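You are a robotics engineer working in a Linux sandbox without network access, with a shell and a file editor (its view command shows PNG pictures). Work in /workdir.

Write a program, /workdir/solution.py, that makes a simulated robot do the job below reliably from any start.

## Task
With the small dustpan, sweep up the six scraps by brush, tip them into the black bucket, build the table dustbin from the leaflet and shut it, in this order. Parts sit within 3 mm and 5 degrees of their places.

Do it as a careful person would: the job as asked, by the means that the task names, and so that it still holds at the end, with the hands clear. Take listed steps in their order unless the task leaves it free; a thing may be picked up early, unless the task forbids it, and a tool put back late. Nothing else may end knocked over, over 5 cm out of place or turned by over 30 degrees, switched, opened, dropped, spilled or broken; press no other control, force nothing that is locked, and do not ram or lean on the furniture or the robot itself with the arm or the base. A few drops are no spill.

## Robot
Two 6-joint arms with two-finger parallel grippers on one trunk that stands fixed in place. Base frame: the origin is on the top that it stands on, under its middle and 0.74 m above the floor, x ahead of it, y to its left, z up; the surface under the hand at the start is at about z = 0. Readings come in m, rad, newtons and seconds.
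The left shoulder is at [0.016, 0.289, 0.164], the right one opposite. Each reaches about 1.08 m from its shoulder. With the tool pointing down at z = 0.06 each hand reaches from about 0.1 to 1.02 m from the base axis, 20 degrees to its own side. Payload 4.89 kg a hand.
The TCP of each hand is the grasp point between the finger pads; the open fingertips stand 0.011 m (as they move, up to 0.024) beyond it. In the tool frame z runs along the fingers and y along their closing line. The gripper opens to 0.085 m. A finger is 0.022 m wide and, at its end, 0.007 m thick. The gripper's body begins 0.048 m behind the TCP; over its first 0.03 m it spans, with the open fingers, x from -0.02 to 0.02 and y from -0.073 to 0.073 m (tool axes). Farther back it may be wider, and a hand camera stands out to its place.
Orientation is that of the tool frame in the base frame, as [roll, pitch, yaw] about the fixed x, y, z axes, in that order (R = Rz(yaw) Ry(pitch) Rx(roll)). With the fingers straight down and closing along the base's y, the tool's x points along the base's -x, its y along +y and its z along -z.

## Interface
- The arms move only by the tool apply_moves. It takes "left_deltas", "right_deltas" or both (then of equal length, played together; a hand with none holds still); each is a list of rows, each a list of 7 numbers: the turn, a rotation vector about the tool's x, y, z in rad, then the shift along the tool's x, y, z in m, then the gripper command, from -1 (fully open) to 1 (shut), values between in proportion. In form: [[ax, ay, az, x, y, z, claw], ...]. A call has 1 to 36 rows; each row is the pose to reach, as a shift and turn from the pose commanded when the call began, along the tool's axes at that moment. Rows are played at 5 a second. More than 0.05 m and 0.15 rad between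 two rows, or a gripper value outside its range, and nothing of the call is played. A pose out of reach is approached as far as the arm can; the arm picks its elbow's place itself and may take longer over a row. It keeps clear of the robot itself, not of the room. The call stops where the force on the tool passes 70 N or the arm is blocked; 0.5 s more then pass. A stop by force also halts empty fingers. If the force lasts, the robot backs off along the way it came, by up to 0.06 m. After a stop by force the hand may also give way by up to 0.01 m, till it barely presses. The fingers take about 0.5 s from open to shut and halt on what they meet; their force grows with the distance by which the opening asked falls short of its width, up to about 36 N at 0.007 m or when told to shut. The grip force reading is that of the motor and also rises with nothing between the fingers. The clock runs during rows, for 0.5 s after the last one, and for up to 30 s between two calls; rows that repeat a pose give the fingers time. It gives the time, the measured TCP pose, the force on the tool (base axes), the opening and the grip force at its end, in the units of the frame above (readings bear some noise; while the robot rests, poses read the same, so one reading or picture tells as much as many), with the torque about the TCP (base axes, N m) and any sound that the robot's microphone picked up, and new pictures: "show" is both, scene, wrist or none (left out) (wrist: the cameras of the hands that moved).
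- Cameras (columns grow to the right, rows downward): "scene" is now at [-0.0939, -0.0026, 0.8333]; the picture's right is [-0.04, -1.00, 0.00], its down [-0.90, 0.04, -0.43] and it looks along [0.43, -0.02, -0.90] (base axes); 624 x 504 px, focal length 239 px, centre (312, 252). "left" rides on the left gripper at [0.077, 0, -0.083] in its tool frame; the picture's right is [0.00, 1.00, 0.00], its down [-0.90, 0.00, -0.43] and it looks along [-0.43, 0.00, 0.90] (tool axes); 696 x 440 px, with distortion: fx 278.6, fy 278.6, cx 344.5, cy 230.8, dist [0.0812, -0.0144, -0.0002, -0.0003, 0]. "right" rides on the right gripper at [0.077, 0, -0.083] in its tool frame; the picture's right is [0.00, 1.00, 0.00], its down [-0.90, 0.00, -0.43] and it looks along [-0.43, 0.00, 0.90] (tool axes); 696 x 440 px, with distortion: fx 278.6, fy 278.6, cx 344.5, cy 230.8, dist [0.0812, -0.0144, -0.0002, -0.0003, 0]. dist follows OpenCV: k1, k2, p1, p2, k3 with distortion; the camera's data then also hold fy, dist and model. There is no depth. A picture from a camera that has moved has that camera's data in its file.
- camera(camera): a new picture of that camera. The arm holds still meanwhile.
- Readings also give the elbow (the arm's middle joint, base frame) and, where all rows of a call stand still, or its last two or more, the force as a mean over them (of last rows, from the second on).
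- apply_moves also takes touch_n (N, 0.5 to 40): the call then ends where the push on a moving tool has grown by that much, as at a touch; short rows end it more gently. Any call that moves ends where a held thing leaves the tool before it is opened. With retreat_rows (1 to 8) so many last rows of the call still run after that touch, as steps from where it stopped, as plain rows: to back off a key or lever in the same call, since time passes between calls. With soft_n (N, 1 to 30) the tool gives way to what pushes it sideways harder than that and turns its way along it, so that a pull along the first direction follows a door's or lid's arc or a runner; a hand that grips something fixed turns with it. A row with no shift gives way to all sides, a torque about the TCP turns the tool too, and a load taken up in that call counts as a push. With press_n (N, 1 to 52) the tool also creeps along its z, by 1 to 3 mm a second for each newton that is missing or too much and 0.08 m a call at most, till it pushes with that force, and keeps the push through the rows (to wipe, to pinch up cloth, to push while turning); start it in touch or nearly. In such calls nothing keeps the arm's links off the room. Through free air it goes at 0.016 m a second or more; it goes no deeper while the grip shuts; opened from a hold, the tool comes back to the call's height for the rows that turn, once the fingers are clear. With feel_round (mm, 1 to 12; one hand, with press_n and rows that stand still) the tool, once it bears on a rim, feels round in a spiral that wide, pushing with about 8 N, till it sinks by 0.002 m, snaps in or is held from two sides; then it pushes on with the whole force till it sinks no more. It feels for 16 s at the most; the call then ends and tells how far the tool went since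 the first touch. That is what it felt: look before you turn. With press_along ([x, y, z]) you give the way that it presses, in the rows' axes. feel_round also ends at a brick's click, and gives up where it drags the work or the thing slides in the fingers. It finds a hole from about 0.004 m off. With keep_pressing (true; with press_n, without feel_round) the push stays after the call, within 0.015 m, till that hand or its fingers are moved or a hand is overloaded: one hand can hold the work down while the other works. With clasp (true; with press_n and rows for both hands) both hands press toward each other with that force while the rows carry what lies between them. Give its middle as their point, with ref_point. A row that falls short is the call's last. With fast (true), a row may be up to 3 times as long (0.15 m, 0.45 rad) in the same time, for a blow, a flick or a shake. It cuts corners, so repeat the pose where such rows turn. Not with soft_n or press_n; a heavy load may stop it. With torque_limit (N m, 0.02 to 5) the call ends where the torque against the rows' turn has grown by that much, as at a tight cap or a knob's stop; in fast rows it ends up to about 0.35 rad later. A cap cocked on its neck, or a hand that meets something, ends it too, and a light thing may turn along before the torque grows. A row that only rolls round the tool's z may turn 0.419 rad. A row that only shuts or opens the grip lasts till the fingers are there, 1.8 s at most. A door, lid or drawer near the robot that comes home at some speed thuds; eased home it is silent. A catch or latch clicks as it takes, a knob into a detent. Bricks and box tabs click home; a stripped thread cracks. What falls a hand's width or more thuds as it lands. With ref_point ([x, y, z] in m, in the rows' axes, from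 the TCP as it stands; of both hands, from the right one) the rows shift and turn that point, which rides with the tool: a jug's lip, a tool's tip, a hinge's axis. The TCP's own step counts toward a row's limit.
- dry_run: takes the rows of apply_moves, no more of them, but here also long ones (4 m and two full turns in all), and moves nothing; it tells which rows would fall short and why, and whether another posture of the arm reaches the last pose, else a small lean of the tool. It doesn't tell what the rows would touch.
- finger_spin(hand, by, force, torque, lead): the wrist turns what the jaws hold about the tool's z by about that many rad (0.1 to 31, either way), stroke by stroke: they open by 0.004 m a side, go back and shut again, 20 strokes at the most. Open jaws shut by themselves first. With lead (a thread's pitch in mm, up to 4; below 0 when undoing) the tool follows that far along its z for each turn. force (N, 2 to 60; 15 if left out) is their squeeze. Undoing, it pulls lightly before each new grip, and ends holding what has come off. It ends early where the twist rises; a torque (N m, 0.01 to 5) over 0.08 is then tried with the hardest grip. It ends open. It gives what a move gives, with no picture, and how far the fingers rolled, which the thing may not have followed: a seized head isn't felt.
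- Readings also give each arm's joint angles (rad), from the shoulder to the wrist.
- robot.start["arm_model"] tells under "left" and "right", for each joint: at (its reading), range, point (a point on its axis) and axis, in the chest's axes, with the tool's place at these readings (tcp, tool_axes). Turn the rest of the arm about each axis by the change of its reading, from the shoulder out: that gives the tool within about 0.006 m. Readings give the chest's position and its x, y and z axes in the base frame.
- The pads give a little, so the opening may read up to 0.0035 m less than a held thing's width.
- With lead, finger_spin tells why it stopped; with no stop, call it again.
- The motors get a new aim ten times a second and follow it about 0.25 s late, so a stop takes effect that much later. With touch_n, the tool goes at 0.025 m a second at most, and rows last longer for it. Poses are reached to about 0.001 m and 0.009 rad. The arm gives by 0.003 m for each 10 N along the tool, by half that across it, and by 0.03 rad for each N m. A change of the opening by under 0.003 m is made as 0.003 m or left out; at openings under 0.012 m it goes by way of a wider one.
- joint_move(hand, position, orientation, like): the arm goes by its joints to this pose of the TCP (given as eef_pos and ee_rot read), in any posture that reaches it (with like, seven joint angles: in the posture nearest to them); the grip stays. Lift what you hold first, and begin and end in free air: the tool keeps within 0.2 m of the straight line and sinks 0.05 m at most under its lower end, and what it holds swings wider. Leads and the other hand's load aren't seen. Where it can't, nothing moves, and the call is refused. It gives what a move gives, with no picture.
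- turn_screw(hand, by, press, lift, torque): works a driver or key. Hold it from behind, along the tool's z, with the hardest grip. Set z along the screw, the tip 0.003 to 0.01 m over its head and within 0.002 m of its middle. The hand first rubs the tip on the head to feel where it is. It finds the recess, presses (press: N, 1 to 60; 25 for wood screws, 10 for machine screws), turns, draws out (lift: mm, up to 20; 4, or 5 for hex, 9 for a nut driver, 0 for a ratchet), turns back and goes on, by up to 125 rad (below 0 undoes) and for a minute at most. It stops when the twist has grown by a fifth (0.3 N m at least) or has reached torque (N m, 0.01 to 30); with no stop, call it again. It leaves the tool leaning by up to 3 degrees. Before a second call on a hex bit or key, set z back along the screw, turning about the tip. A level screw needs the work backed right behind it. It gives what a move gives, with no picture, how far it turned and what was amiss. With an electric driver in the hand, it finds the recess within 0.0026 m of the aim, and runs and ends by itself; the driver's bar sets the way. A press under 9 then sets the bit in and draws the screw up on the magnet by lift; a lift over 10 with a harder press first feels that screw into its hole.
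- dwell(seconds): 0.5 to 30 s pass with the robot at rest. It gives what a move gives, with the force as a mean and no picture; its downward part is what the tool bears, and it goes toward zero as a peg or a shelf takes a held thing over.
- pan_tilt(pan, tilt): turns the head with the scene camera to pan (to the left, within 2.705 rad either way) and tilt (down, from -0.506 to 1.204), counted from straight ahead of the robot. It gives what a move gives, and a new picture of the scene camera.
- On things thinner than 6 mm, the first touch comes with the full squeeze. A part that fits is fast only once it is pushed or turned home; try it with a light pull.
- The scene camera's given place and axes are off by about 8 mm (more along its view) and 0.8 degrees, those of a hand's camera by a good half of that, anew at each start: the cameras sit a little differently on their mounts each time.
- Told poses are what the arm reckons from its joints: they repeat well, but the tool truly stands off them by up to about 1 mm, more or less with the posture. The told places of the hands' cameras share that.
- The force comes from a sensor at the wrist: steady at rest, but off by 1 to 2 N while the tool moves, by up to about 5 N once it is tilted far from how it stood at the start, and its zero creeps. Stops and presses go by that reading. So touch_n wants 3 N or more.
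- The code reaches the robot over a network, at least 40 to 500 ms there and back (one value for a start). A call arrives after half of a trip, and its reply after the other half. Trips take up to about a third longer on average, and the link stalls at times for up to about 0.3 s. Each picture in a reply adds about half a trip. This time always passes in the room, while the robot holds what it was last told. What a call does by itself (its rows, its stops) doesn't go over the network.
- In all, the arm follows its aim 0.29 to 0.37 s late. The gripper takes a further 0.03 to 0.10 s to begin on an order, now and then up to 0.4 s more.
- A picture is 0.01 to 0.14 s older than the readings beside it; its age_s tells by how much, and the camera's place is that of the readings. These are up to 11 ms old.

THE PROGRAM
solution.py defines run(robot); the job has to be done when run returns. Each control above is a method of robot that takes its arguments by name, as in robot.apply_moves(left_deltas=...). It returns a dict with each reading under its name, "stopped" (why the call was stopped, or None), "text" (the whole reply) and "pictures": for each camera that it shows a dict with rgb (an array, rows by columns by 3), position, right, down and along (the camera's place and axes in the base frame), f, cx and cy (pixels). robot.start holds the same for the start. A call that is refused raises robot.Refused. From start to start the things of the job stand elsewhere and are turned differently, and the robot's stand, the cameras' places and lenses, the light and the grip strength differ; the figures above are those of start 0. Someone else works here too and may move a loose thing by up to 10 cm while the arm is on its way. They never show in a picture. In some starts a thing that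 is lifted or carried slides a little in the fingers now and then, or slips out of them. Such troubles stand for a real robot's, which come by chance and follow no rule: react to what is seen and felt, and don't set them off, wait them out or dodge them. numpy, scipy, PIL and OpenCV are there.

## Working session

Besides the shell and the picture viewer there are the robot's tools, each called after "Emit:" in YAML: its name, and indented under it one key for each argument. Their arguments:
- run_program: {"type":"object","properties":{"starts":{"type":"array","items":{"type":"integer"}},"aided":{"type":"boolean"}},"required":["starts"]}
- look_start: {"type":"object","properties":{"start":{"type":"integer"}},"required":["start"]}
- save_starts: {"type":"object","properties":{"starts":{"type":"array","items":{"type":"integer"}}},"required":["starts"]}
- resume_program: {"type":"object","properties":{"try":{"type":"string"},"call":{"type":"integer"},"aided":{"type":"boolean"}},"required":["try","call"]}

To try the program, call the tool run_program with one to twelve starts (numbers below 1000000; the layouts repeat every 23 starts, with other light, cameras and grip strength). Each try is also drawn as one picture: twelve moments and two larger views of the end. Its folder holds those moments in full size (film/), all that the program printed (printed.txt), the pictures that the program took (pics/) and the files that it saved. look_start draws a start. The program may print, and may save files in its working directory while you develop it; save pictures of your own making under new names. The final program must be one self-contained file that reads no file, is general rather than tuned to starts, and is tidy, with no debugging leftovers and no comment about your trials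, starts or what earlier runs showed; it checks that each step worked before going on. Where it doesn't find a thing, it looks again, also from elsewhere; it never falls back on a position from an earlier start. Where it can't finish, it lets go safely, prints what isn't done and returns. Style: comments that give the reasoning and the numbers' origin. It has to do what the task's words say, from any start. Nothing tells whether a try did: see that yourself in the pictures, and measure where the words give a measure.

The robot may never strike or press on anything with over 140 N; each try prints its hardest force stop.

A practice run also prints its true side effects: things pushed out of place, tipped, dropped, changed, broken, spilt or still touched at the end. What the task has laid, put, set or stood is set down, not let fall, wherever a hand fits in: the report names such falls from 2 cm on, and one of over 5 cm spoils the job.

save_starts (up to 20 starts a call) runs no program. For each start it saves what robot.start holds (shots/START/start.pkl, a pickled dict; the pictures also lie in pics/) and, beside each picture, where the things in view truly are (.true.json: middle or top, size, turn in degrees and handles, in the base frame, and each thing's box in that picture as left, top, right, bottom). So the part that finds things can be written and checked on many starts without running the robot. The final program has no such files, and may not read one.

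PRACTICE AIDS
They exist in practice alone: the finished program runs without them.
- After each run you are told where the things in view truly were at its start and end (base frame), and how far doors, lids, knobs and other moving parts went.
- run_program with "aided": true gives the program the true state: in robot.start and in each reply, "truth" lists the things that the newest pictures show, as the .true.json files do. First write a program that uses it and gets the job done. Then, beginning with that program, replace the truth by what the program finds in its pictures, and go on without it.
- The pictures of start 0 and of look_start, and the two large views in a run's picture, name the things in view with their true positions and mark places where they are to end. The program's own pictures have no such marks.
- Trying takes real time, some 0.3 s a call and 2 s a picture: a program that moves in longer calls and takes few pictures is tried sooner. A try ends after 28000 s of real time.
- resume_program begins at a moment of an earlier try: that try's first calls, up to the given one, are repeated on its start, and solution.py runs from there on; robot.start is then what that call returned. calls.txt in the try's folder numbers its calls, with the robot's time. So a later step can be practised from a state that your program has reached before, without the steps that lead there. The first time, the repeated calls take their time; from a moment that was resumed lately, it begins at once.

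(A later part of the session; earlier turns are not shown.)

```bash
cd /workdir; cat src/62_watcher.py src/64_handler.py
```

```text
# ---------------------------------------------------------------------------------------
# Looking.
# ---------------------------------------------------------------------------------------

# The first pictures: the camera's place, its heading and its lean from straight down (degrees).
# The hands stay above the 0.27 m of the leaflet, and the arms' low shoulders swing little.
SURVEY = {"right": [(0.30, -0.36, 0.42, 0, 10), (0.36, -0.10, 0.40, 0, 45), (0.36, -0.20, 0.42, 80, 20),
                    (0.42, -0.08, 0.42, 160, 15), (0.30, 0.05, 0.40, -80, 20), (0.22, -0.12, 0.36, 0, 5)],
          "left": [(0.32, 0.24, 0.42, 0, 10), (0.36, 0.10, 0.40, 0, 45), (0.36, 0.20, 0.42, -80, 20),
                   (0.42, 0.12, 0.42, -160, 15), (0.32, 0.14, 0.42, 80, 25), (0.22, 0.08, 0.40, 0, 5)]}
WHOLE_TABLE = ((0.3, 0), (1.1, 1.8), 0.003)
# Shares of a thing's edges met in a picture: a right pose has 0.4 to 0.9, a wrong one up to
# 0.35 after a search, and about 0.1 where the thing is gone.
SURE, FOUND, THERE, GONE = 0.45, 0.38, 0.28, 0.14
ON_TABLE = (0.004, 0.004, 0, 0, 0, 0.07)      # the doubt about a thing that was seen from afar
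ON_BIN = (0.002, 0.002, 0.001, 0, 0, 0.02)    # and about the bin: the arms differ by that much


def camera_pose(picture):
    pose = shift(*picture["position"])
    pose[:3, :3] = Rotation.from_matrix(np.column_stack([picture[axis] for axis in ("right", "down", "along")])).as_matrix()
    return pose


class Watcher(Mover):
    """Finds the things with the hands' cameras, and notices when one is no longer in its place."""

    def __init__(self, robot):
        super().__init__(robot)
        self.mount = {hand: inverse(self.pose(hand)) @ camera_pose(robot.start["pictures"][hand]) for hand in HANDS}
        self.mount_error = {hand: np.eye(4) for hand in HANDS}
        self.table = None
        self.missing = []      # things that have to be looked for before they are touched
        self.inspected = []    # clips of which it is known which way up they lie

    def lose(self, thing):
        if thing not in self.missing:
            self.missing.append(thing)
        if thing in self.inspected:
            self.inspected.remove(thing)

    def named(self, name):
        return next(thing for thing in self.things if thing.name == name)

    def in_sight(self, *without):
        """The things that may hide others."""
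        return self.others(self.table, *without)

    def camera_at(self, hand, x, y, z, heading, lean):
        """The tool pose that puts its camera at a place, leaning from straight down toward the heading."""
        return flat(x, y, heading, z) @ turn(y=-lean) @ DOWN @ turn(z=math.pi / 2) @ inverse(self.mount[hand])

    def look(self, hand):
        picture = self.robot.camera(camera=hand)["pictures"][hand]
        told = camera_pose(picture)
        fingers = Thing("fingers", gripper_shape(self.gap(hand)), told @ inverse(self.mount[hand]))
        body = np.concatenate([MAST, self.balls(hand)[0, :WRIST_BALLS.start], self.balls(OTHER[hand])[0, :LOAD_BALLS.start]])
        view = View(picture, told @ self.mount_error[hand], fingers, body)
        if not self.load[hand]:
            self.review(view)
        return view

    def review(self, view):
        """Notes the loose things, or the bin, that a picture should show well and does not."""
        for thing in self.others(*self.load.values(), *self.missing):
            if (thing.loose or thing.name == "plinth") and norm(thing.middle() - view.camera[:3, 3]) < 0.4:
                pose = thing.pose.copy()
                share, count = fit(thing, [view], self.in_sight(), ON_TABLE, rounds=1)
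                thing.put(pose)
                if share < GONE and count > 0.2 * max(len(part.shape.points) for part in thing.group()):
                    self.lose(thing)

    def follow_up(self, thing, views, doubt, frame=None, least=THERE):
        """Corrects a thing's pose by new pictures. Returns whether they show it near where it was."""
        pose = thing.pose.copy()
        if fit(thing, views, self.in_sight(), doubt, frame)[0] >= least:
            return True
        thing.put(pose)
        return False

    def look_at(self, point, distance, count=2, leans=(20, 35, 50)):
        """Pictures of a point, taken by the empty hands from sides as different as can be."""
        options = []
        for hand in HANDS:
            if not self.load[hand]:
                sides = list(itertools.product(np.arange(0, 360, 20) * DEG, np.array(leans) * DEG, distance + np.array([0, 0.07, 0.15])))
                rays = np.array([(math.cos(h) * math.sin(t), math.sin(h) * math.sin(t), -math.cos(t)) for h, t, _ in sides])
                eyes = point - np.array(sides)[:, 2:] * rays
                poses = np.array([self.camera_at(hand, *eye, *side[:2]) for eye, side in zip(eyes, sides)])
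                for i in np.flatnonzero(self.slack(hand, poses, FULL_GAP, self.others(*self.load.values()), TRANSIT).min(1) > 0):
                    sight = np.array([(*(point + part * (eyes[i] - point)), 0.01) for part in np.linspace(0.3, 1, 6)], "f4")
                    own = np.concatenate([MAST, figure(hand, poses[i:i + 1], FULL_GAP)[0, :WRIST_BALLS.start]])
                    blocked = hidden(sight[:1, :3] * 0.5 + point * 0.5, eyes[i], self.in_sight(*self.load.values()))[0]
                    cost = 4 * sides[i][2] + 0.8 * norm(eyes[i] - SHOULDER * MIRROR[hand]) + 2 * blocked
                    if not shaded(point[None], eyes[i], own + (0, 0, 0, 0.02))[0]:
                        options.append((cost, hand, poses[i], rays[i], sight))
        views, taken, last = [], [], None
        for _ in range(count + 8):
            if len(views) == count or not options:
                break
            costs = [cost + 0.15 * apart(pose, self.pose(hand))[1] + 0.3 * (last == OTHER[hand])
                     - 1.5 * min([norm(ray - other) for other in taken], default=0) for cost, hand, pose, ray, _ in options]
            _, hand, pose, ray, sight = options.pop(int(np.argmin(costs)))
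            try:
                self.travel(hand, pose, sight=sight)
            except NoWay:
                options = [option for option in options if option[1] != hand or apart(option[2], pose)[0] > 0.1]
                continue
            taken.append(ray)
            self.grip(hand, FULL_GAP)
            views.append(self.look(hand))
            last = hand
        return views

    def scan(self):
        """Pictures that cover the whole table."""
        spots = apply(self.table.pose, [(x, y, 0) for y in (-0.48, -0.2, 0.1, 0.42) for x in (-0.15, 0.15)])
        return [view for spot in spots for view in self.look_at(spot, 0.38, 1, (10, 25, 40))]

    def survey(self):
        """Calibrates the cameras and finds all things. Until then, the back of the table counts as taken."""
        self.things = [Thing("unseen", Shape([Prism(400, 1600, 0, 270, x=760)]), np.eye(4))]
        for hand in HANDS:
            self.glide(hand, raised(self.pose(hand), 0.34), 1.0)
        for hand in HANDS:
            self.travel(hand, WAITING[hand], other_stays=True)
        views = []
        for hand, places in SURVEY.items():
            own = []
            for x, y, z, heading, lean in places:
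                self.travel(hand, self.camera_at(hand, x, y, z, heading * DEG, lean * DEG), other_stays=True)
                own.append(self.look(hand))
            self.travel(hand, WAITING[hand], other_stays=True)
            self.mount_error[hand] = mount_error(own)
            for view in own:
                view.camera = view.camera @ self.mount_error[hand]
            views += own
        self.take_stock(Chart(views, *WHOLE_TABLE))
        return views

    def take_stock(self, chart):
        self.table = Thing("table", TABLE, chart.places(TABLE, np.eye(4), np.arange(-6, 6.1, 0.5) * DEG, 1)[0][1])
        leaflet = Thing("leaflet", LEAFLET, chart.places(LEAFLET, np.eye(4), np.arange(-15, 16) * DEG, 1)[0][1])
        self.things = [self.table, leaflet]
        for name, kind in KINDS.items():
            for _ in range(2 if name == "roll" else 1):
                thing = Thing(name, kind.shape, shift(z=-1))
                if name == "collar":
                    thing.riders.append(open_lid())
                    thing.riders[0].move(thing.pose)
                if locate(thing, chart, self.in_sight()) < SURE:
                    self.missing.append(thing)
                self.things += thing.group()

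    def find(self, thing):
        """Looks for a thing round its last known place and, failing that, all over the table."""
        for wide in (False, True, True):
            if wide:
                locate(thing, Chart(self.scan(), *WHOLE_TABLE), self.in_sight(thing))
            spot, pose = thing.middle() * (1, 1, 0), thing.pose.copy()
            views = self.look_at(spot + 0.02 * UP, 0.3, 3, (15, 30, 45))
            if views and locate(thing, Chart(views, spot[:2], 0.45, 0.003), self.in_sight(thing)) >= FOUND:
                self.missing = [other for other in self.missing if other is not thing]
                return
            thing.put(pose)
        raise Trouble(f"the {thing.name} is nowhere to be seen")

    def inspect(self, thing):
        """Which way up a clip lies shows only from near by and from several sides."""
        views = self.look_at(thing.middle(), 0.17, 3, (35, 50))
        pose = thing.pose.copy()
        if not views or locate(thing, Chart(views, thing.middle()[:2], 0.16, 0.002), self.in_sight(thing)) < FOUND:
            thing.put(pose)
            self.lose(thing)
            raise Trouble(f"the {thing.name} is not where it was")
        self.inspected.append(thing)

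    def catch_up(self):
        """Finds again whatever has gone from its place."""
        for thing in list(self.missing):
            self.find(thing)


# ---------------------------------------------------------------------------------------
# Taking things up and putting them down.
# ---------------------------------------------------------------------------------------

# The poses that a thing is to go through, whether it is let go at the last one, and a cost.
Track = collections.namedtuple("Track", "poses lets_go cost")
Way = collections.namedtuple("Way", "cost hand grasp track")
BACK = 0.07          # from how far a hand comes along its fingers, and looks first
LETTING_GO = 0.007   # by how much the fingers open to let go
HOVER = 0.025        # how far over its seat's rim a thing waits while the hand looks
DETOUR = 2.0         # the cost of setting a thing down on the way, to take it anew
# Doubts about a held thing, along and about the tool's axes: as it was gripped, and after a slide.
SNUG, SLID = (0.001, 0.0005, 0.0002, 0.02, 0.02, 0.005), (0.005, 0.001, 0.005, 0.04, 0.12, 0.02)


def lowering(goal, entry=0.0, cost=0.0):
    """The track straight down to a goal, for a thing that meets its seat this far above it."""
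    return Track([shift(z=height) @ goal for height in (entry + HOVER, entry / 2 + 0.008, 0)], True, cost)


class Handler(Watcher):
    """Chooses hand and grasp for each purpose. Where none will do, it first clears away what
    is in the way, or sets the thing down elsewhere to take it anew."""

    def __init__(self, robot):
        super().__init__(robot)
        self.reserved = {}      # places that must stay free, as lists of twins of things
        self.grasp = {hand: None for hand in HANDS}
        self.gripped = {hand: None for hand in HANDS}     # the hold, as it was gripped or after its last slide
        self.origin = {hand: None for hand in HANDS}      # where a hand's load was taken from
        self.homes = {}         # where the tools stood before the robot took them

    def costs(self, thing, hand, grasps, track, coming=False):
        """What it costs to hold a thing by each of these grasps along a track; infinite where
        the robot has no room. A hand that is coming is opened wider than one that lets go."""
        if not grasps:
            return np.zeros(0)
        poses, widths, openings = (np.array(column) for column in list(zip(*grasps))[:3])
        trials = [(pose, 0, widths) for pose in track.poses]
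        if track.lets_go:
            trials = [(track.poses[-1], back, openings if coming else widths + LETTING_GO)
                      for back in (0, 0.012, 0.035, BACK)] + trials
        least, alive, things = np.full(len(grasps), 0.005), np.arange(len(grasps)), self.others(thing)
        for pose, back, _ in trials:
            alive = alive[joints(hand, pose @ poses[alive] @ shift(z=-back))[1] > 0] if len(alive) else alive
        for pose, back, gaps in trials:
            if len(alive):
                tools = pose @ poses[alive] @ shift(z=-back)
                # The low shoulder must also keep off the thing itself.
                centres, radii = arm_balls(hand, tools, joints(hand, tools)[0])
                own = distance_to([thing.twin(pose)], centres[:, LOWER_ARM], 0.09) - radii[LOWER_ARM] - 0.015
                slack = np.minimum(self.slack(hand, tools, gaps[alive], things, WORK).min(1), own.min(1))
                least[alive] = np.minimum(least[alive], slack)
                alive = alive[slack > 0]
        tools = track.poses[-1] @ poses[alive]
        costs = np.full(len(grasps), np.inf)
        costs[alive] = (track.cost + 0.8 * lean_of(tools) ** 2 + 80 * (0.005 - least[alive])
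                        + norm(tools[:, :3, 3] - SHOULDER * MIRROR[hand]) ** 2)
        return costs

    def holds(self, thing, tracks, coming=False):
        """For each empty hand, the grasps that suit one of the tracks."""
        found = {}
        for hand in HANDS:
            grasps = [] if self.load[hand] else grasps_of(thing.name)
            costs = np.min([self.costs(thing, hand, grasps, track, coming) for track in tracks], 0)
            found[hand] = [grasps[i] for i in np.flatnonzero(np.isfinite(costs))]
        return found

    def ways(self, thing, tracks, whim=0.0):
        """The ways to take a thing from where it is along one of the tracks, the best first.
        With a whim, chance has a say, so that a way that failed is not tried over and over."""
        ways = []
        for hand, grasps in self.holds(thing, [lowering(thing.pose)], coming=True).items():
            taking = self.costs(thing, hand, grasps, lowering(thing.pose), coming=True) + [grasp.cost for grasp in grasps]
            for track in tracks if grasps else ():
                costs = taking + self.costs(thing, hand, grasps, track) + whim * RANDOM.random(len(grasps))
                ways += [Way(costs[i], hand, grasps[i], track) for i in np.argsort(costs)[:3] if np.isfinite(costs[i])]
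        return sorted(ways, key=lambda way: way.cost)

    def has_room(self, thing, hand, grasp, track):
        """Whether the other arm can keep out of the way while a hand takes a thing along a track."""
        load = apply(inverse(thing.pose @ grasp.pose), thing.points())
< truncated lines 267-339 >
...est], shift(*spots[best]) @ turned))
                    cost[norm(spots - spots[best]) < 0.07] = np.inf
        return [pose for _, pose in sorted(places, key=lambda place: place[0])]

    def attitude(self, thing):
        """The thing's attitude of rest that is nearest to how it lies or hangs."""
        return max(KINDS[thing.name].rests, key=lambda rest: rest[2, :3] @ thing.pose[2, :3])

    def stage(self, thing, tracks, starts, ends, hops=3):
        """Where to set a thing down with one of the first grasps, to take it along the tracks with one
        of the second. Failing that, places from which it can be brought to such a place."""
        found, onward = [], []
        for pose in self.free_places(thing, KINDS[thing.name].rests, near=np.array([0.33, 0.3 * thing.middle()[1], 0]), count=5):
            track = lowering(pose)
            taking = min(self.costs(thing, hand, ends[hand], track, True).min(initial=np.inf) for hand in HANDS)
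            if np.isfinite(taking):
                onward.append(track._replace(cost=taking))
                putting = min(self.costs(thing, hand, starts[hand], track).min(initial=np.inf) for hand in HANDS)
                if np.isfinite(putting):
                    found.append(track._replace(cost=putting + taking + norm(pose[:2, 3] - thing.pose[:2, 3])))
            if len(found) >= 16:
                break

        def leading_on(stages, count):
            def leads_on(stage):
                with self.supposing([(thing, stage.poses[-1])]):
                    return self.best_way(thing, tracks)
            return list(itertools.islice(filter(leads_on, stages), count))

        if stages := leading_on(sorted(found, key=lambda stage: stage.cost), 4):
            return stages
        # The three best places in each attitude stand for all of them.
        attitudes = collections.defaultdict(list)
        for stage in sorted(onward, key=lambda stage: stage.cost) if hops > 1 else ():
            attitudes[tuple(stage.poses[-1][2, :3].round(1))].append(stage)
        onward = [stage for stages in attitudes.values() for stage in leading_on(stages[:8], 3)]
        return onward and self.stage(thing, onward, starts, self.holds(thing, onward), hops - 1)

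    def take(self, thing, tracks, whim=0.0, depth=0):
        """Picks a thing up in a way that suits one of the tracks, and returns that way."""
        for _ in range(5):
            self.catch_up()
            if thing.name in TENONS and thing not in self.inspected:
                self.inspect(thing)
            if way := self.best_way(thing, tracks, whim):
                self.pick(thing, way)
                return way
            if depth > 2:
                break
            here = [lowering(thing.pose)]
            starts, ends = self.holds(thing, here, coming=True), self.holds(thing, tracks)
            if any(starts.values()) and any(ends.values()) and (stages := self.stage(thing, tracks, starts, ends)):
                self.bring(thing, stages, depth=3)
                continue
            blockers = self.blockers(thing, lambda: self.best_way(thing, tracks))
            if not any(starts.values()):
                blockers = blockers or self.blockers(thing, lambda: any(self.holds(thing, here, True).values()))
            if not blockers:
                break
            self.reserved[thing] = [thing.twin(track.poses[-1]) for track in here + tracks[:1]]
            try:
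                for blocker in blockers:
                    self.put_aside(blocker, depth + 1)
            finally:
                del self.reserved[thing]
        raise NoWay(f"no hand can take the {thing.name} as it is needed")

    def pick(self, thing, way):
        """Looks at the thing from just before it, and then grips and lifts it."""
        hand, grasp = way.hand, way.grasp
        self.travel(hand, thing.pose @ grasp.pose @ shift(z=-BACK), then=[thing.pose @ grasp.pose])
        self.grip(hand, grasp.opening)
        for _ in range(3):
            before = thing.pose.copy()
            if not self.follow_up(thing, [self.look(hand)], ON_TABLE):
                self.lose(thing)
                raise Trouble(f"the {thing.name} is not where it was")
            tool = thing.pose @ grasp.pose
            if self.slack(hand, line(tool @ shift(z=-BACK), tool, 0.01), grasp.opening, self.others(thing), WORK).min() < -0.003:
                raise Trouble(f"the {thing.name} lies too near another thing for this grasp")
            if apart(before @ grasp.pose, tool)[0] < 0.003 and apart(before, thing.pose)[1] < 0.05:
                break
            self.glide(hand, tool @ shift(z=-BACK))
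        self.glide(hand, tool @ shift(z=-0.04))
        touched = self.feel(hand, tool)
        if touched and apart(self.pose(hand), tool)[0] > 0.002:
            self.give_up_grip(hand, thing, grasp, "the fingers met something on their way to")
        # The pads give, so that the opening reads up to 3.5 mm less than the width.
        if not max(grasp.width - 0.0045, grasp.width / 3) < self.grip(hand, 0) < grasp.width + 0.003:
            self.give_up_grip(hand, thing, grasp, "the fingers did not close as they should on")
        # Closing centres the thing between the pads; across that it stays where it was.
        offset = (inverse(self.pose(hand)) @ tool)[:3, 3] * (1, 0, 1)
        if thing.name in ("pan", "brush") and thing not in self.homes:
            self.homes[thing] = thing.pose.copy()
            self.reserved[thing.name] = [thing.twin()]
        self.load[hand], self.hold[hand] = thing, shift(*offset) @ inverse(grasp.pose)
        self.grasp[hand], self.gripped[hand], self.origin[hand] = grasp, self.hold[hand], thing.pose.copy()
        self.glide(hand, shift(z=0.025) @ self.pose(hand), 0.15)
        self.check_load(hand, self.look(hand))

    def give_up_grip(self, hand, thing, grasp, reason):
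        self.grip(hand, grasp.opening)
        self.glide(hand, self.pose(hand) @ shift(z=-BACK), 0.2)
        self.lose(thing)
        raise Trouble(f"{reason} the {thing.name}")

    def gripping(self, hand):
        return self.gap(hand) > max(self.grasp[hand].width - 0.0045, self.grasp[hand].width / 3)

    def check_load(self, hand, view):
        """Sees how a held thing sits. One picture tells the distance of a small thing only to some 2 mm,
        so each look starts anew from the hold as it was gripped, whose depth is known from the table.
        That the thing has slid is believed only if it suits the picture clearly better."""
        thing, tool = self.load[hand], view.fingers[0].pose
        if not self.gripping(hand):
            raise Trouble(f"the {thing.name} has slipped out of the fingers")
        fits = []
        for doubt in (SNUG, SLID):
            thing.put(tool @ self.gripped[hand])
            share, _ = fit(thing, [view], self.in_sight(), doubt, tool @ shift(z=tip_reach(self.gap(hand)) - 0.006))
            fits.append((share, inverse(tool) @ thing.pose))
        snug, slid = fits
        share, hold = slid if slid[0] > snug[0] + 0.14 else snug
        if share >= THERE:
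            self.hold[hand] = hold
        thing.put(tool @ self.hold[hand])
        if share < THERE:
            raise Trouble(f"the {thing.name} is not seen in the fingers as it was gripped")
        if hold is slid[1]:
            self.gripped[hand] = hold

    def aim(self, hand, track, base, guide):
        """Holds the thing over a track on a base, by pictures that show both. Returns the track as it
        lies now, and the motion from the base's axis to that of the guide, which may be off-centre."""
        thing, poses, aside = self.load[hand], np.array(track.poses), np.eye(4)
        for _ in range(3):
            view = self.look(hand)
            self.check_load(hand, view)
            if base:
                before = base.pose.copy()
                if not self.follow_up(base, [view], ON_BIN, least=SURE) and not self.follow_up(base, [view], ON_TABLE):
                    self.lose(base)
                    raise Trouble("the bin is not where it was")
                poses = base.pose @ inverse(before) @ poses
            if guide:
                self.follow_up(guide, [view], (0.001, 0.001, 0, 0, 0, 0.015))
                aside = flat(*guide.pose[:2, 3], wrap(yaw_of(guide.pose) - yaw_of(base.pose), math.pi)) @ shift(*-base.pose[:2, 3])
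            distance, angle = apart(thing.pose, aside @ poses[0])
            if distance < 0.003 and angle < 0.04:
                break
            self.glide(hand, aside @ poses[0] @ inverse(self.hold[hand]))
        return track._replace(poses=poses), aside

    def put(self, hand, track, base=None, guide=None):
        """Lowers the held thing along a track and lets go. With a base, the track is one on it, and
        the guide is a loose part of the base over which the thing has to go first."""
        thing = self.load[hand]
        self.travel(hand, track.poses[0] @ inverse(self.hold[hand]), then=[track.poses[-1] @ inverse(self.hold[hand])])
        # After a miss it is tried a little aside: first along the tool's x, where a picture errs most.
        for x, y in np.array([(0, 0), (1.3, 0), (-1.3, 0), (0, 1.3), (0, -1.3)]) * MM:
            track, aside = self.aim(hand, track, base, guide)
            rim, goal = shift(z=-HOVER) @ track.poses[0], track.poses[-1]
            beside = shift(*apply(turn(z=yaw_of(self.pose(hand) @ DOWN)), (x, y, 0)))
            way = [shift(z=0.006) @ aside @ rim] + [shift(z=-0.004) @ aside @ rim, shift(z=-0.006) @ rim] * bool(guide)
            tools = beside @ np.array(way + [shift(z=-0.004) @ goal]) @ inverse(self.hold[hand])
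            self.glide(hand, tools[0], 0.2)
            if base:      # a second, short move takes out what the first one missed
                self.glide(hand, tools[0], 0.2)
            for tool in tools[1:]:
                if self.feel(hand, tool, 0.002):
                    break
            seated = goal[2, 3] + (min(0.004, (rim - goal)[2, 3] - 0.002) if base else 0.006)
            if seated < thing.pose[2, 3] < rim[2, 3] - 0.002:      # it has glanced off the rim
                self.feel(hand, tools[-1], 0.002)
            if thing.pose[2, 3] < seated:
                self.let_go(hand, goal)
                return
            self.glide(hand, shift(z=track.poses[0][2, 3] - thing.pose[2, 3]) @ self.pose(hand), 0.2)
        raise Trouble(f"the {thing.name} does not go down into its place")

    def let_go(self, hand, goal):
        thing, self.load[hand] = self.load[hand], None
        # Fingers that bear on something would drag it as they open.
        self.play(hand, [shift(z=0.0005) @ self.pose(hand)])
        self.grip(hand, self.grasp[hand].width + LETTING_GO)
        self.follow(hand, np.array([self.pose(hand) @ shift(z=-back) for back in (0.015, BACK)]), 0.25)
        thing.put(goal)

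    def bring(self, thing, tracks, depth=0):
        """Takes a thing to a place on the table, and sees that it stands there."""
        def once(whim):
            way = self.take(thing, tracks, whim, depth)
            self.put(way.hand, way.track)
            if not self.follow_up(thing, [self.look(way.hand)], ON_TABLE):
                self.lose(thing)
                raise Trouble(f"the {thing.name} did not stay where it was put")
        self.persist(once)

    def put_aside(self, thing, depth=0):
        places = [pose for pose in self.free_places(thing, count=6) if apart(pose, thing.pose)[0] > 0.05]
        if not places:
            raise NoWay(f"there is no free place for the {thing.name}")
        self.bring(thing, [lowering(pose, cost=i / 40) for i, pose in enumerate(places[:32])], depth)

    def persist(self, step, tries=5):
        """Repeats a step until it works, emptying the hands in between."""
        for attempt in range(tries):
            try:
                return step(0.25 * attempt)
            except Trouble as trouble:
                print(f"Trouble: {trouble}.")
                self.empty_hands()
                if attempt == tries - 1 or isinstance(trouble, NoWay) and attempt > 0:
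                    raise

    def empty_hands(self):
        """Sets down what the hands hold; what they have lost is to be looked for."""
        for hand in HANDS:
            thing = self.load[hand]
            if thing and self.gripping(hand):
                self.set_down(hand)
            if thing:
                self.load[hand] = None
                thing.put(flat(*thing.middle()[:2], yaw_of(thing.pose)) @ self.attitude(thing))
                self.lose(thing)

    def set_down(self, hand):
        """Lowers the held thing onto the table, if it can be where it was taken from."""
        thing, grasp = self.load[hand], self.grasp[hand]._replace(pose=inverse(self.hold[hand]))
        origin = self.origin[hand]
        on_table = apply(origin, thing.shape.skin)[:, 2].min() < 0.003
        for pose in [origin] * int(on_table) + self.free_places(thing, count=20):
            track = lowering(pose)
            if np.isfinite(self.costs(thing, hand, [grasp], track)[0]):
                with contextlib.suppress(NoWay):
                    self.travel(hand, track.poses[0] @ grasp.pose, then=[pose @ grasp.pose])
                    self.feel(hand, shift(z=-0.01) @ pose @ grasp.pose, 0.002)
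                    return self.let_go(hand, pose)
        raise Stuck(f"there is no place to set the {thing.name} down")

    def put_back(self, tool):
        """Returns a tool to where it stood, if need be by way of another grasp."""
        tracks = [lowering(self.homes[tool] @ turn(z=yaw), cost=abs(yaw)) for yaw in (0, -0.2, 0.2)]
        for hand in HANDS:
            if self.load[hand] is tool:
                if np.isfinite(self.costs(tool, hand, [self.grasp[hand]], tracks[0])[0]):
                    self.put(hand, tracks[0])
                    if not self.follow_up(tool, [self.look(hand)], ON_TABLE):
                        self.lose(tool)
                self.empty_hands()
        if tool in self.missing or not self.at_home(tool):
            self.bring(tool, tracks)

    def stow(self, tool):
        """A tool that cannot go back to its place just now can still do so at the end."""
        try:
            self.put_back(tool)
        except Trouble as trouble:
            print(f"Trouble: {trouble}.")
            self.empty_hands()

    def at_home(self, tool):
        """The task allows 5 cm and 30 degrees; half of that counts here."""
        return same_place(tool.name, tool.pose, self.homes[tool], 0.025, 15 * DEG)

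    def tidy_up(self):
        for tool in self.homes:
            if not self.at_home(tool):
                self.put_back(tool)

    def stand_clear(self):
        """Ends with empty hands, well away from the work."""
        with contextlib.suppress(Trouble, Stuck):
            self.empty_hands()
        for hand in HANDS:
            with contextlib.suppress(Trouble):
                self.travel(hand, WAITING[hand])
```

```bash
cd /workdir; sed -n 80,160p src/64_handler.py; cat src/80_build.py src/90_run.py
```

```text
    def has_room(self, thing, hand, grasp, track):
        """Whether the other arm can keep out of the way while a hand takes a thing along a track."""
        load = apply(inverse(thing.pose @ grasp.pose), thing.points())
        busy = thinned(figure(hand, np.array(track.poses) @ grasp.pose, grasp.opening, load))
        return not self.in_the_way(OTHER[hand], busy) or bool(self.parkings(OTHER[hand], busy))

    def best_way(self, thing, tracks, whim=0.0):
        """The best way for which there is room, and a route from the thing to the track; or None."""
        here = lowering(thing.pose)
        for way in self.ways(thing, tracks, whim)[:8]:
            _, hand, grasp, track = way
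            if self.has_room(thing, hand, grasp, track) and self.has_room(thing, hand, grasp, here) and self.route(
                    hand, here.poses[0] @ grasp.pose, track.poses[0] @ grasp.pose, grasp.width, self.others(thing),
                    apply(inverse(thing.pose @ grasp.pose), thing.points())):
                return way
        return None

    def effort(self, thing, tracks):
        """The cost of taking a thing along one of the tracks, if need be after a detour."""
        if way := self.best_way(thing, tracks):
            return way.cost
        for hand, track in itertools.product(HANDS, tracks):
            costs = self.costs(thing, hand, grasps_of(thing.name), track)
            if np.isfinite(costs.min()) and self.has_room(thing, hand, grasps_of(thing.name)[costs.argmin()], track):
                return 1 + DETOUR + costs.min()
        return np.inf

    @contextlib.contextmanager
    def supposing(self, moved=(), gone=()):
        """For planning: some things stand at other poses for the time being, and some are gone."""
        things, poses = self.things, [(thing, thing.pose.copy()) for thing, _ in moved]
        self.things = self.others(*gone)
        try:
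            for thing, pose in moved:
                thing.put(pose)
            yield
        finally:
            self.things = things
            for thing, pose in poses:
                thing.put(pose)

    def blockers(self, thing, test):
        """The fewest loose things that have to go for a test to succeed; none, if that would not help."""
        found = sorted((other for other in self.others(thing) if other.loose), key=lambda other: -other.shape.radius)
        for other in [None] + found:
            fewer = [blocker for blocker in found if blocker is not other]
            with self.supposing(gone=fewer):
                if test():
                    found = fewer
                elif other is None:
                    return []
        return found

    def free_places(self, thing, rests=None, near=None, count=8):
        """Poses, the best first, in which a thing would stand well clear of the others and of the
        places kept free: so many for each of its rests and eight headings."""
        cell, near = 0.01, thing.middle() if near is None else near
        spots = np.moveaxis(np.mgrid[-0.1:0.8:cell, -0.75:0.75:cell, 0:1][..., 0], 0, -1)
        room = np.minimum(-outside(*(np.abs(apply(inverse(self.table.pose), spots)[..., :2]) - (0.38, 0.62)).transpose(2, 0, 1)),
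                          from_feet(spots) - 0.06)
        for other in self.in_sight(thing) + [twin for twins in self.reserved.values() for twin in twins]:
            # A hand needs more room beside a tall thing.
            room = np.minimum(room, other.room(spots) - 0.2 * min(other.shape.high[2], 0.15))
        # Close to an arm's base, only the other arm can reach a thing.
        remote = norm(spots - near) + 3 * np.maximum(0.2 - from_feet(spots), 0)
        places, reach = [], math.ceil(thing.shape.radius / cell) + 1
        for rest, eighth in itertools.product(rests or [self.attitude(thing)], range(-3, 5)):
            turned = turn(z=yaw_of(thing.pose @ inverse(rest)) + eighth * math.pi / 4) @ rest
            outline = np.rint(apply(turned, thing.shape.skin)[:, 1::-1] / cell).astype("i4") + reach
            covered = cv2.fillConvexPoly(np.zeros((2 * reach + 1,) * 2, "u1"), cv2.convexHull(outline), 1)
            spare = ndimage.minimum_filter(room, footprint=covered, mode="constant")
            cost = np.where(spare > 0.008, remote + 8 * np.maximum(0.05 - spare, 0) + 0.01 * abs(eighth), np.inf)
            for _ in range(count):
                best = np.unravel_index(cost.argmin(), cost.shape)
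                if np.isfinite(cost[best]):
                    places.append((cost[best], shift(*spots[best]) @ turned))
                    cost[norm(spots - spots[best]) < 0.07] = np.inf
        return [pose for _, pose in sorted(places, key=lambda place: place[0])]

    def attitude(self, thing):
# ---------------------------------------------------------------------------------------
# Building, in the order of the leaflet. Seats are poses in the plinth's frame, whose -y is
# the bin's front; the heights are those at which the parts come to rest.
# ---------------------------------------------------------------------------------------

FLOOR, LEDGE, SHELL_TOP, COLLAR_FOOT, CLIP_FOOT = 0.012, 0.046, 0.150, 0.140, 0.145
UNCLICKED = 0.001      # how much higher a part rests before it has clicked
COLLAR_TOP = COLLAR_FOOT + 0.03
# The spots on which the two hands press for each click. A part clicks only under a straight
# push, and the clips sit outside the bin's foot, so that the other hand must hold it down.
PRESS = {"shell": [[(side * 0.0635, 0, SHELL_TOP + UNCLICKED) for side in (-1, 1)],
                   [(0, side * 0.0535, SHELL_TOP + UNCLICKED) for side in (-1, 1)]],
         "collar": [[(side * 0.0595, 0, COLLAR_TOP + UNCLICKED) for side in (-1, 1)]],
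         "hook": [[(-0.081, 0, CLIP_FOOT + 0.023), (0.0595, 0, COLLAR_TOP)]],
         "comb": [[(0.081, 0, CLIP_FOOT + 0.023), (-0.0595, 0, COLLAR_TOP)]],
         "label": [[(side * 0.003, -0.074, CLIP_FOOT + 0.023), (side * 0.0595, 0.005, COLLAR_TOP)] for side in (-1, 1)]}
PUSHES = (5, 10, 15, 20, 25, 30)      # N a hand; the task gives 6 to 30 N for push fits


def finished_bin(site):
    """The outside of the finished bin, with its lid open, at this pose of the plinth."""
    collar, lid = Thing("collar", COLLAR, site @ shift(z=COLLAR_FOOT)), open_lid()
    lid.move(collar.pose)
    return [Thing("shell", SHELL, site @ shift(z=FLOOR)), collar, lid] + [
        Thing(name, KINDS[name].shape, site @ shift(z=CLIP_FOOT) @ frame) for name, frame in TENONS.items()]


def lid_strokes(site):
    """Tool paths on which the front edge of the shut fingertips leads the lid down, 95 mm from
    its hinge. They begin behind the open lid and end on the shut one."""
    hinge = site @ shift(z=COLLAR_FOOT) @ HINGE
    spots = [apply(turn(x=-angle), (0, -0.095, 0.001)) + (0, 0.011, 0) for angle in np.linspace(108, 0, 19) * DEG]
    return [np.array([hinge @ shift(*spot) @ turn(y=lean) @ turn(z=side * math.pi / 2) @ DOWN @ shift(z=-tip_reach(0)) for spot in spots])
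            for lean in np.array([0, -15, 15]) * DEG for side in (-1, 1)]


class Builder(Sweeper):
    """Builds the bin and shuts it."""

    def press_poses(self, name, site, things):
        """Poses in which the shut fingertips of both hands bear on a part's spots, or None. The hands
        lean apart by the same angle, so that their pushes cancel but for the downward part."""
        best = (np.inf, None)
        for spots, order, lean in itertools.product(PRESS[name], (1, -1), np.array([12, 18, 25]) * DEG):
            spots, options = apply(site, spots)[::order], []
            for hand, spot, away in zip(HANDS, spots, spots - spots[::-1]):
                leaning = flat(*spot[:2], math.atan2(away[1], away[0]), spot[2]) @ turn(y=lean) @ DOWN
                poses = np.array([leaning @ turn(z=roll) @ shift(z=-tip_reach(0)) for roll in np.arange(4) * math.pi / 2])
                free = np.min([self.slack(hand, poses @ shift(z=-back), 0, things, WORK).min(1) for back in (0.008, 0.04)], 0) > 0
                # Shut, the fingertips are 22 by 14 mm; they bear best with their long side across the lean.
                options.append([(0.3 * (i % 2 == 0) + 0.05 * abs(joints(hand, poses)[0][i, 5]), poses[i], figure(hand, poses[i:i + 1], 0)[0])
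                                for i in np.flatnonzero(free)])
            for left, right in itertools.product(*options):
                gap = ball_gaps(left[2], right[2])
                cost = left[0] + right[0] + 2 * lean + 20 * max(0.07 - gap, 0)
                if gap > ARMS_APART + 0.003 and cost < best[0]:
                    best = (cost, {"left": left[1], "right": right[1]})
        return best[1]

    def lid_stroke(self, site, things):
        """A hand and its path for shutting the lid, or None."""
        for path, hand in itertools.product(lid_strokes(site), HANDS):
            poses = np.concatenate([[shift(z=0.04) @ path[0]], path[:-1], [shift(z=0.05) @ path[-1]]])
            if self.slack(hand, poses, 0, [thing for thing in things if thing.name != "lid"], WORK).min() > 0:
                return hand, path
        return None

    def choose_site(self):
        """A pose for the plinth at which both hands can work on the bin, and the loose things that
        lie too near it. Best is the middle of the table, with the bin's front toward the robot."""
        plinth = self.named("plinth")
        outline = np.mgrid[-0.065:0.066:0.01, -0.055:0.056:0.01, 0:1].T.reshape(-1, 3)
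        sites = [(-0.8, plinth.pose @ turn(z=flip)) for flip in FLIPS] + [
            (0, flat(x, y, yaw * DEG)) for x in np.arange(0.2, 0.39, 0.02) for y in np.arange(-0.12, 0.13, 0.02) for yaw in (-90, -70, -110)]
        ranked = []
        for cost, site in sites:
            # The parts that go on after the shell must still be within reach beside it.
            near = [thing for thing in self.in_sight(plinth) if thing.room(apply(site, outline)).min()
                    < (0.05 if thing.name in TENONS else 0.008 if thing.name in ("roll", "pod", "lid") else 0.025)]
            near = [thing for thing in near if thing.name != "lid"]
            # The shoulders swing 0.22 m round the arms' columns, at the height of the bin.
            between = all(norm(site[:2, 3] - (SHOULDER * MIRROR[hand])[:2]) > 0.35 for hand in HANDS)
            if between and all(thing.loose for thing in near):
                cost += 4 * norm(site[:2, 3] - (0.29, 0)) + 0.8 * wrap(yaw_of(site) + math.pi / 2) ** 2
                ranked.append((cost + sum(0.6 + 3 * thing.shape.radius for thing in near), site, near))
        for _, site, near in sorted(ranked, key=lambda entry: entry[0])[:60]:
            fixed = [thing for thing in self.things if not thing.loose and thing.name != "lid"]
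            whole = finished_bin(site)
            if self.lid_stroke(site, fixed + whole) and all(
                    self.press_poses(name, site, fixed + (whole[:1] if name == "shell" else whole)) for name in PRESS):
                return site, near
        raise NoWay("there is no place at which both hands can build the bin")

    def lay_plinth(self):
        self.catch_up()
        plinth = self.named("plinth")
        site, near = self.choose_site()
        self.reserved["bin"] = [Thing("site", Shape([Prism(200, 180, 0, 150)]), site)]
        for thing in near:
            self.put_aside(thing)
        if not same_place("plinth", plinth.pose, site, 0.005, 0.1):
            self.bring(plinth, [lowering(site @ turn(z=flip)) for flip in FLIPS])
        plinth.pose = min((plinth.pose @ turn(z=flip) for flip in FLIPS), key=lambda pose: apart(pose, site)[1])
        plinth.loose = False

    def seat(self, thing, seats, entry, shorts=(0,), play=0.003, guide=None):
        """Puts a part on the bin, at any of its seats, and sees that it lies there. It meets its seat
        at the entry height; where the fingers have no room it is let go one of the shorts above it."""
        plinth = self.named("plinth")

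        def once(whim):
            tracks = [lowering(plinth.pose @ shift(z=short) @ seat, entry - short, 100 * short) for seat in seats for short in shorts]
            way = self.take(thing, tracks, whim)
            seat = seats[[track is way.track for track in tracks].index(True) // len(shorts)]
            self.heard = ""
            self.put(way.hand, way.track, plinth, guide and self.named(guide))
            thing.put(plinth.pose @ seat)
            if not self.sits(thing, seat, [self.look(way.hand)], 0.0015, play) and not self.sits(
                    thing, seat, self.look_at(thing.middle(), 0.2, 3), 0.005, play):
                raise Trouble(f"the {thing.name} does not sit in its place")
            if thing.name in PRESS:
                thing.put(plinth.pose @ seat)

        self.persist(once)
        plinth.riders.append(thing)
        thing.loose = False

    def sits(self, thing, seat, views, doubt, play):
        """Whether the pictures show a part within the play (and the task's 5 degrees) of its seat."""
        plinth, tilt = self.named("plinth"), min(doubt / thing.shape.radius, 0.15)
        self.missing = [other for other in self.missing if other is not thing]
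        self.follow_up(plinth, views, ON_BIN)
        if not self.follow_up(thing, views, (doubt, doubt, doubt if len(views) > 1 else 0.0002, tilt, tilt, tilt)):
            self.lose(thing)
            return False
        return same_place(thing.name, thing.pose, plinth.pose @ seat, play, 5 * DEG)

    def press(self, name):
        """Presses on a part's spots with both hands, harder step by step, until it clicks."""
        poses = self.press_poses(name, self.named("plinth").pose, self.things)
        if not poses:
            raise NoWay(f"the hands have no room to press the {name}")
        first, second = RANDOM.permutation(HANDS)
        for hand in (first, second):
            self.grip(hand, 0)
            self.travel(hand, poses[hand] @ shift(z=-0.04), then=[poses[hand]], other_stays=hand == second)
        for hand in HANDS:
            self.feel(hand, poses[hand] @ shift(z=-0.005), force=3)
        try:
            for push in PUSHES:
                self.send({hand: np.tile(np.eye(4), (8, 1, 1)) for hand in HANDS}, press_n=push)
                if "snap" in self.heard:
                    break
        finally:
            # Both let go together, or the one that stayed might tip the bin.
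            self.send({hand: np.array([shift(z=-back) for back in (0.004, 0.012, 0.025, 0.045)]) for hand in HANDS})

    def click(self, thing):
        def once(_):
            if "snap" not in self.heard:
                self.press(thing.name)
            if "snap" not in self.heard:
                self.follow_up(self.named("plinth"), self.look_at(thing.middle(), 0.25), ON_TABLE)
                raise Trouble(f"the {thing.name} does not click")
        self.persist(once, 3)
        thing.move(shift(z=-UNCLICKED))
        if "pop" in self.heard and thing.name != "shell":
            # A joint below has come apart; a push on the collar shuts both that there are.
            self.heard = ""
            self.press("collar")

    def lay_rolls(self):
        rolls = sorted((thing for thing in self.things if thing.name == "roll"), key=lambda roll: roll.middle()[1])
        places = sorted((-POCKET * MM, POCKET * MM), key=lambda x: apply(self.named("plinth").pose, (x, 0, 0))[1])
        for roll, x in zip(rolls, places):
            self.seat(roll, [flat(x, 0, flip, FLOOR + 0.0125) @ turn(y=rolled) @ shift(z=-0.0125)
                             for flip in FLIPS for rolled in np.array([0, -30, 30]) * DEG], 0.01, (0, 0.004))

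    def lay_pod(self):
        self.seat(self.named("pod"), [flat(0, 0, yaw, FLOOR) for yaw in np.arange(0, 360, 30) * DEG], 0.01)

    def fit_shell(self):
        self.seat(self.named("shell"), [flat(0, 0, flip, FLOOR + UNCLICKED) for flip in FLIPS], 0.01)
        self.click(self.named("shell"))

    def hang_bucket(self):
        # The bucket can slide 3 mm in the shell, but hoop and collar go over it only if it is near the middle.
        self.seat(self.named("bucket"), [flat(0, 0, flip, LEDGE) for flip in FLIPS], SHELL_TOP - LEDGE, play=0.002)

    def lay_hoop(self):
        # The inner finger would meet the bucket's rim, 2 mm below the hoop's top, before the hoop is down.
        self.seat(self.named("hoop"), [flat(0, 0, flip, SHELL_TOP) for flip in FLIPS], 0.01, (0.0075, 0.0085), guide="bucket")

    def fit_collar(self):
        self.seat(self.named("collar"), [shift(z=COLLAR_FOOT + UNCLICKED)], 0.021, guide="hoop")
        self.click(self.named("collar"))

    def fit_clip(self, name):
        self.seat(self.named(name), [shift(z=CLIP_FOOT + UNCLICKED) @ TENONS[name]], 0.015, (0.0015, 0.004))
        self.click(self.named(name))

    def shut_lid(self, whim):
        plinth, lid = self.named("plinth"), self.named("lid")
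        self.follow_up(plinth, self.look_at(lid.pose[:3, 3], 0.28, 1), (0.003, 0.003, 0.001, 0, 0, 0.03))
        stroke = self.lid_stroke(plinth.pose, self.things)
        if not stroke:
            raise NoWay("no hand has room to shut the lid")
        hand, path = stroke
        self.grip(hand, 0)
        self.travel(hand, shift(z=0.04) @ path[0], then=path)
        self.feel(hand, path[0])
        self.play(hand, lines(path[:-1], 0.005), touch_n=10)
        self.feel(hand, shift(z=-0.003) @ path[-1], 0.002, 4 + 8 * whim)
        self.glide(hand, shift(z=0.06) @ self.pose(hand))
        # Of all its angles, the lid is taken to stand at the one that suits the pictures best.
        hinge = self.named("collar").pose @ HINGE
        lid.put(hinge)
        views, fits = self.look_at(lid.middle(), 0.25, 2, (50,)), []
        for angle in np.arange(0, 100, 8) * DEG:
            lid.put(hinge @ turn(x=-angle))
            fits.append((fit(lid, views, self.in_sight(), (0.001, 0.001, 0.001, 0.05, 0, 0), hinge)[0], lid.pose.copy()))
        lid.put(max(fits, key=lambda entry: entry[0])[1])
        if apart(lid.pose, hinge)[1] > 4 * DEG:
            raise Trouble("the lid still stands open")


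def steps_of(job):
    return {"find the things": job.survey,
            "sweep the scraps into the bucket": job.sweep,
            "lay the plinth": lambda: job.persist(lambda _: job.lay_plinth()),
            "lay the rolls in": job.lay_rolls,
            "lay the pod in": job.lay_pod,
            "click the shell on": job.fit_shell,
            "hang the bucket in": job.hang_bucket,
            "lay the hoop on": job.lay_hoop,
            "click the collar on": job.fit_collar,
            **{f"click the {name} on": functools.partial(job.fit_clip, name) for name in TENONS},
            "shut the lid": lambda: job.persist(job.shut_lid, 3),
            "put the tools back": job.tidy_up}


def run(robot):
    job = Builder(robot)
    steps = steps_of(job)
    try:
        for what, step in list(steps.items()):
            step()
            del steps[what]
    except (Trouble, Stuck) as trouble:
        print(f"Stopped: {trouble}. Not done: {'; '.join(steps)}.")
    job.stand_clear()
```

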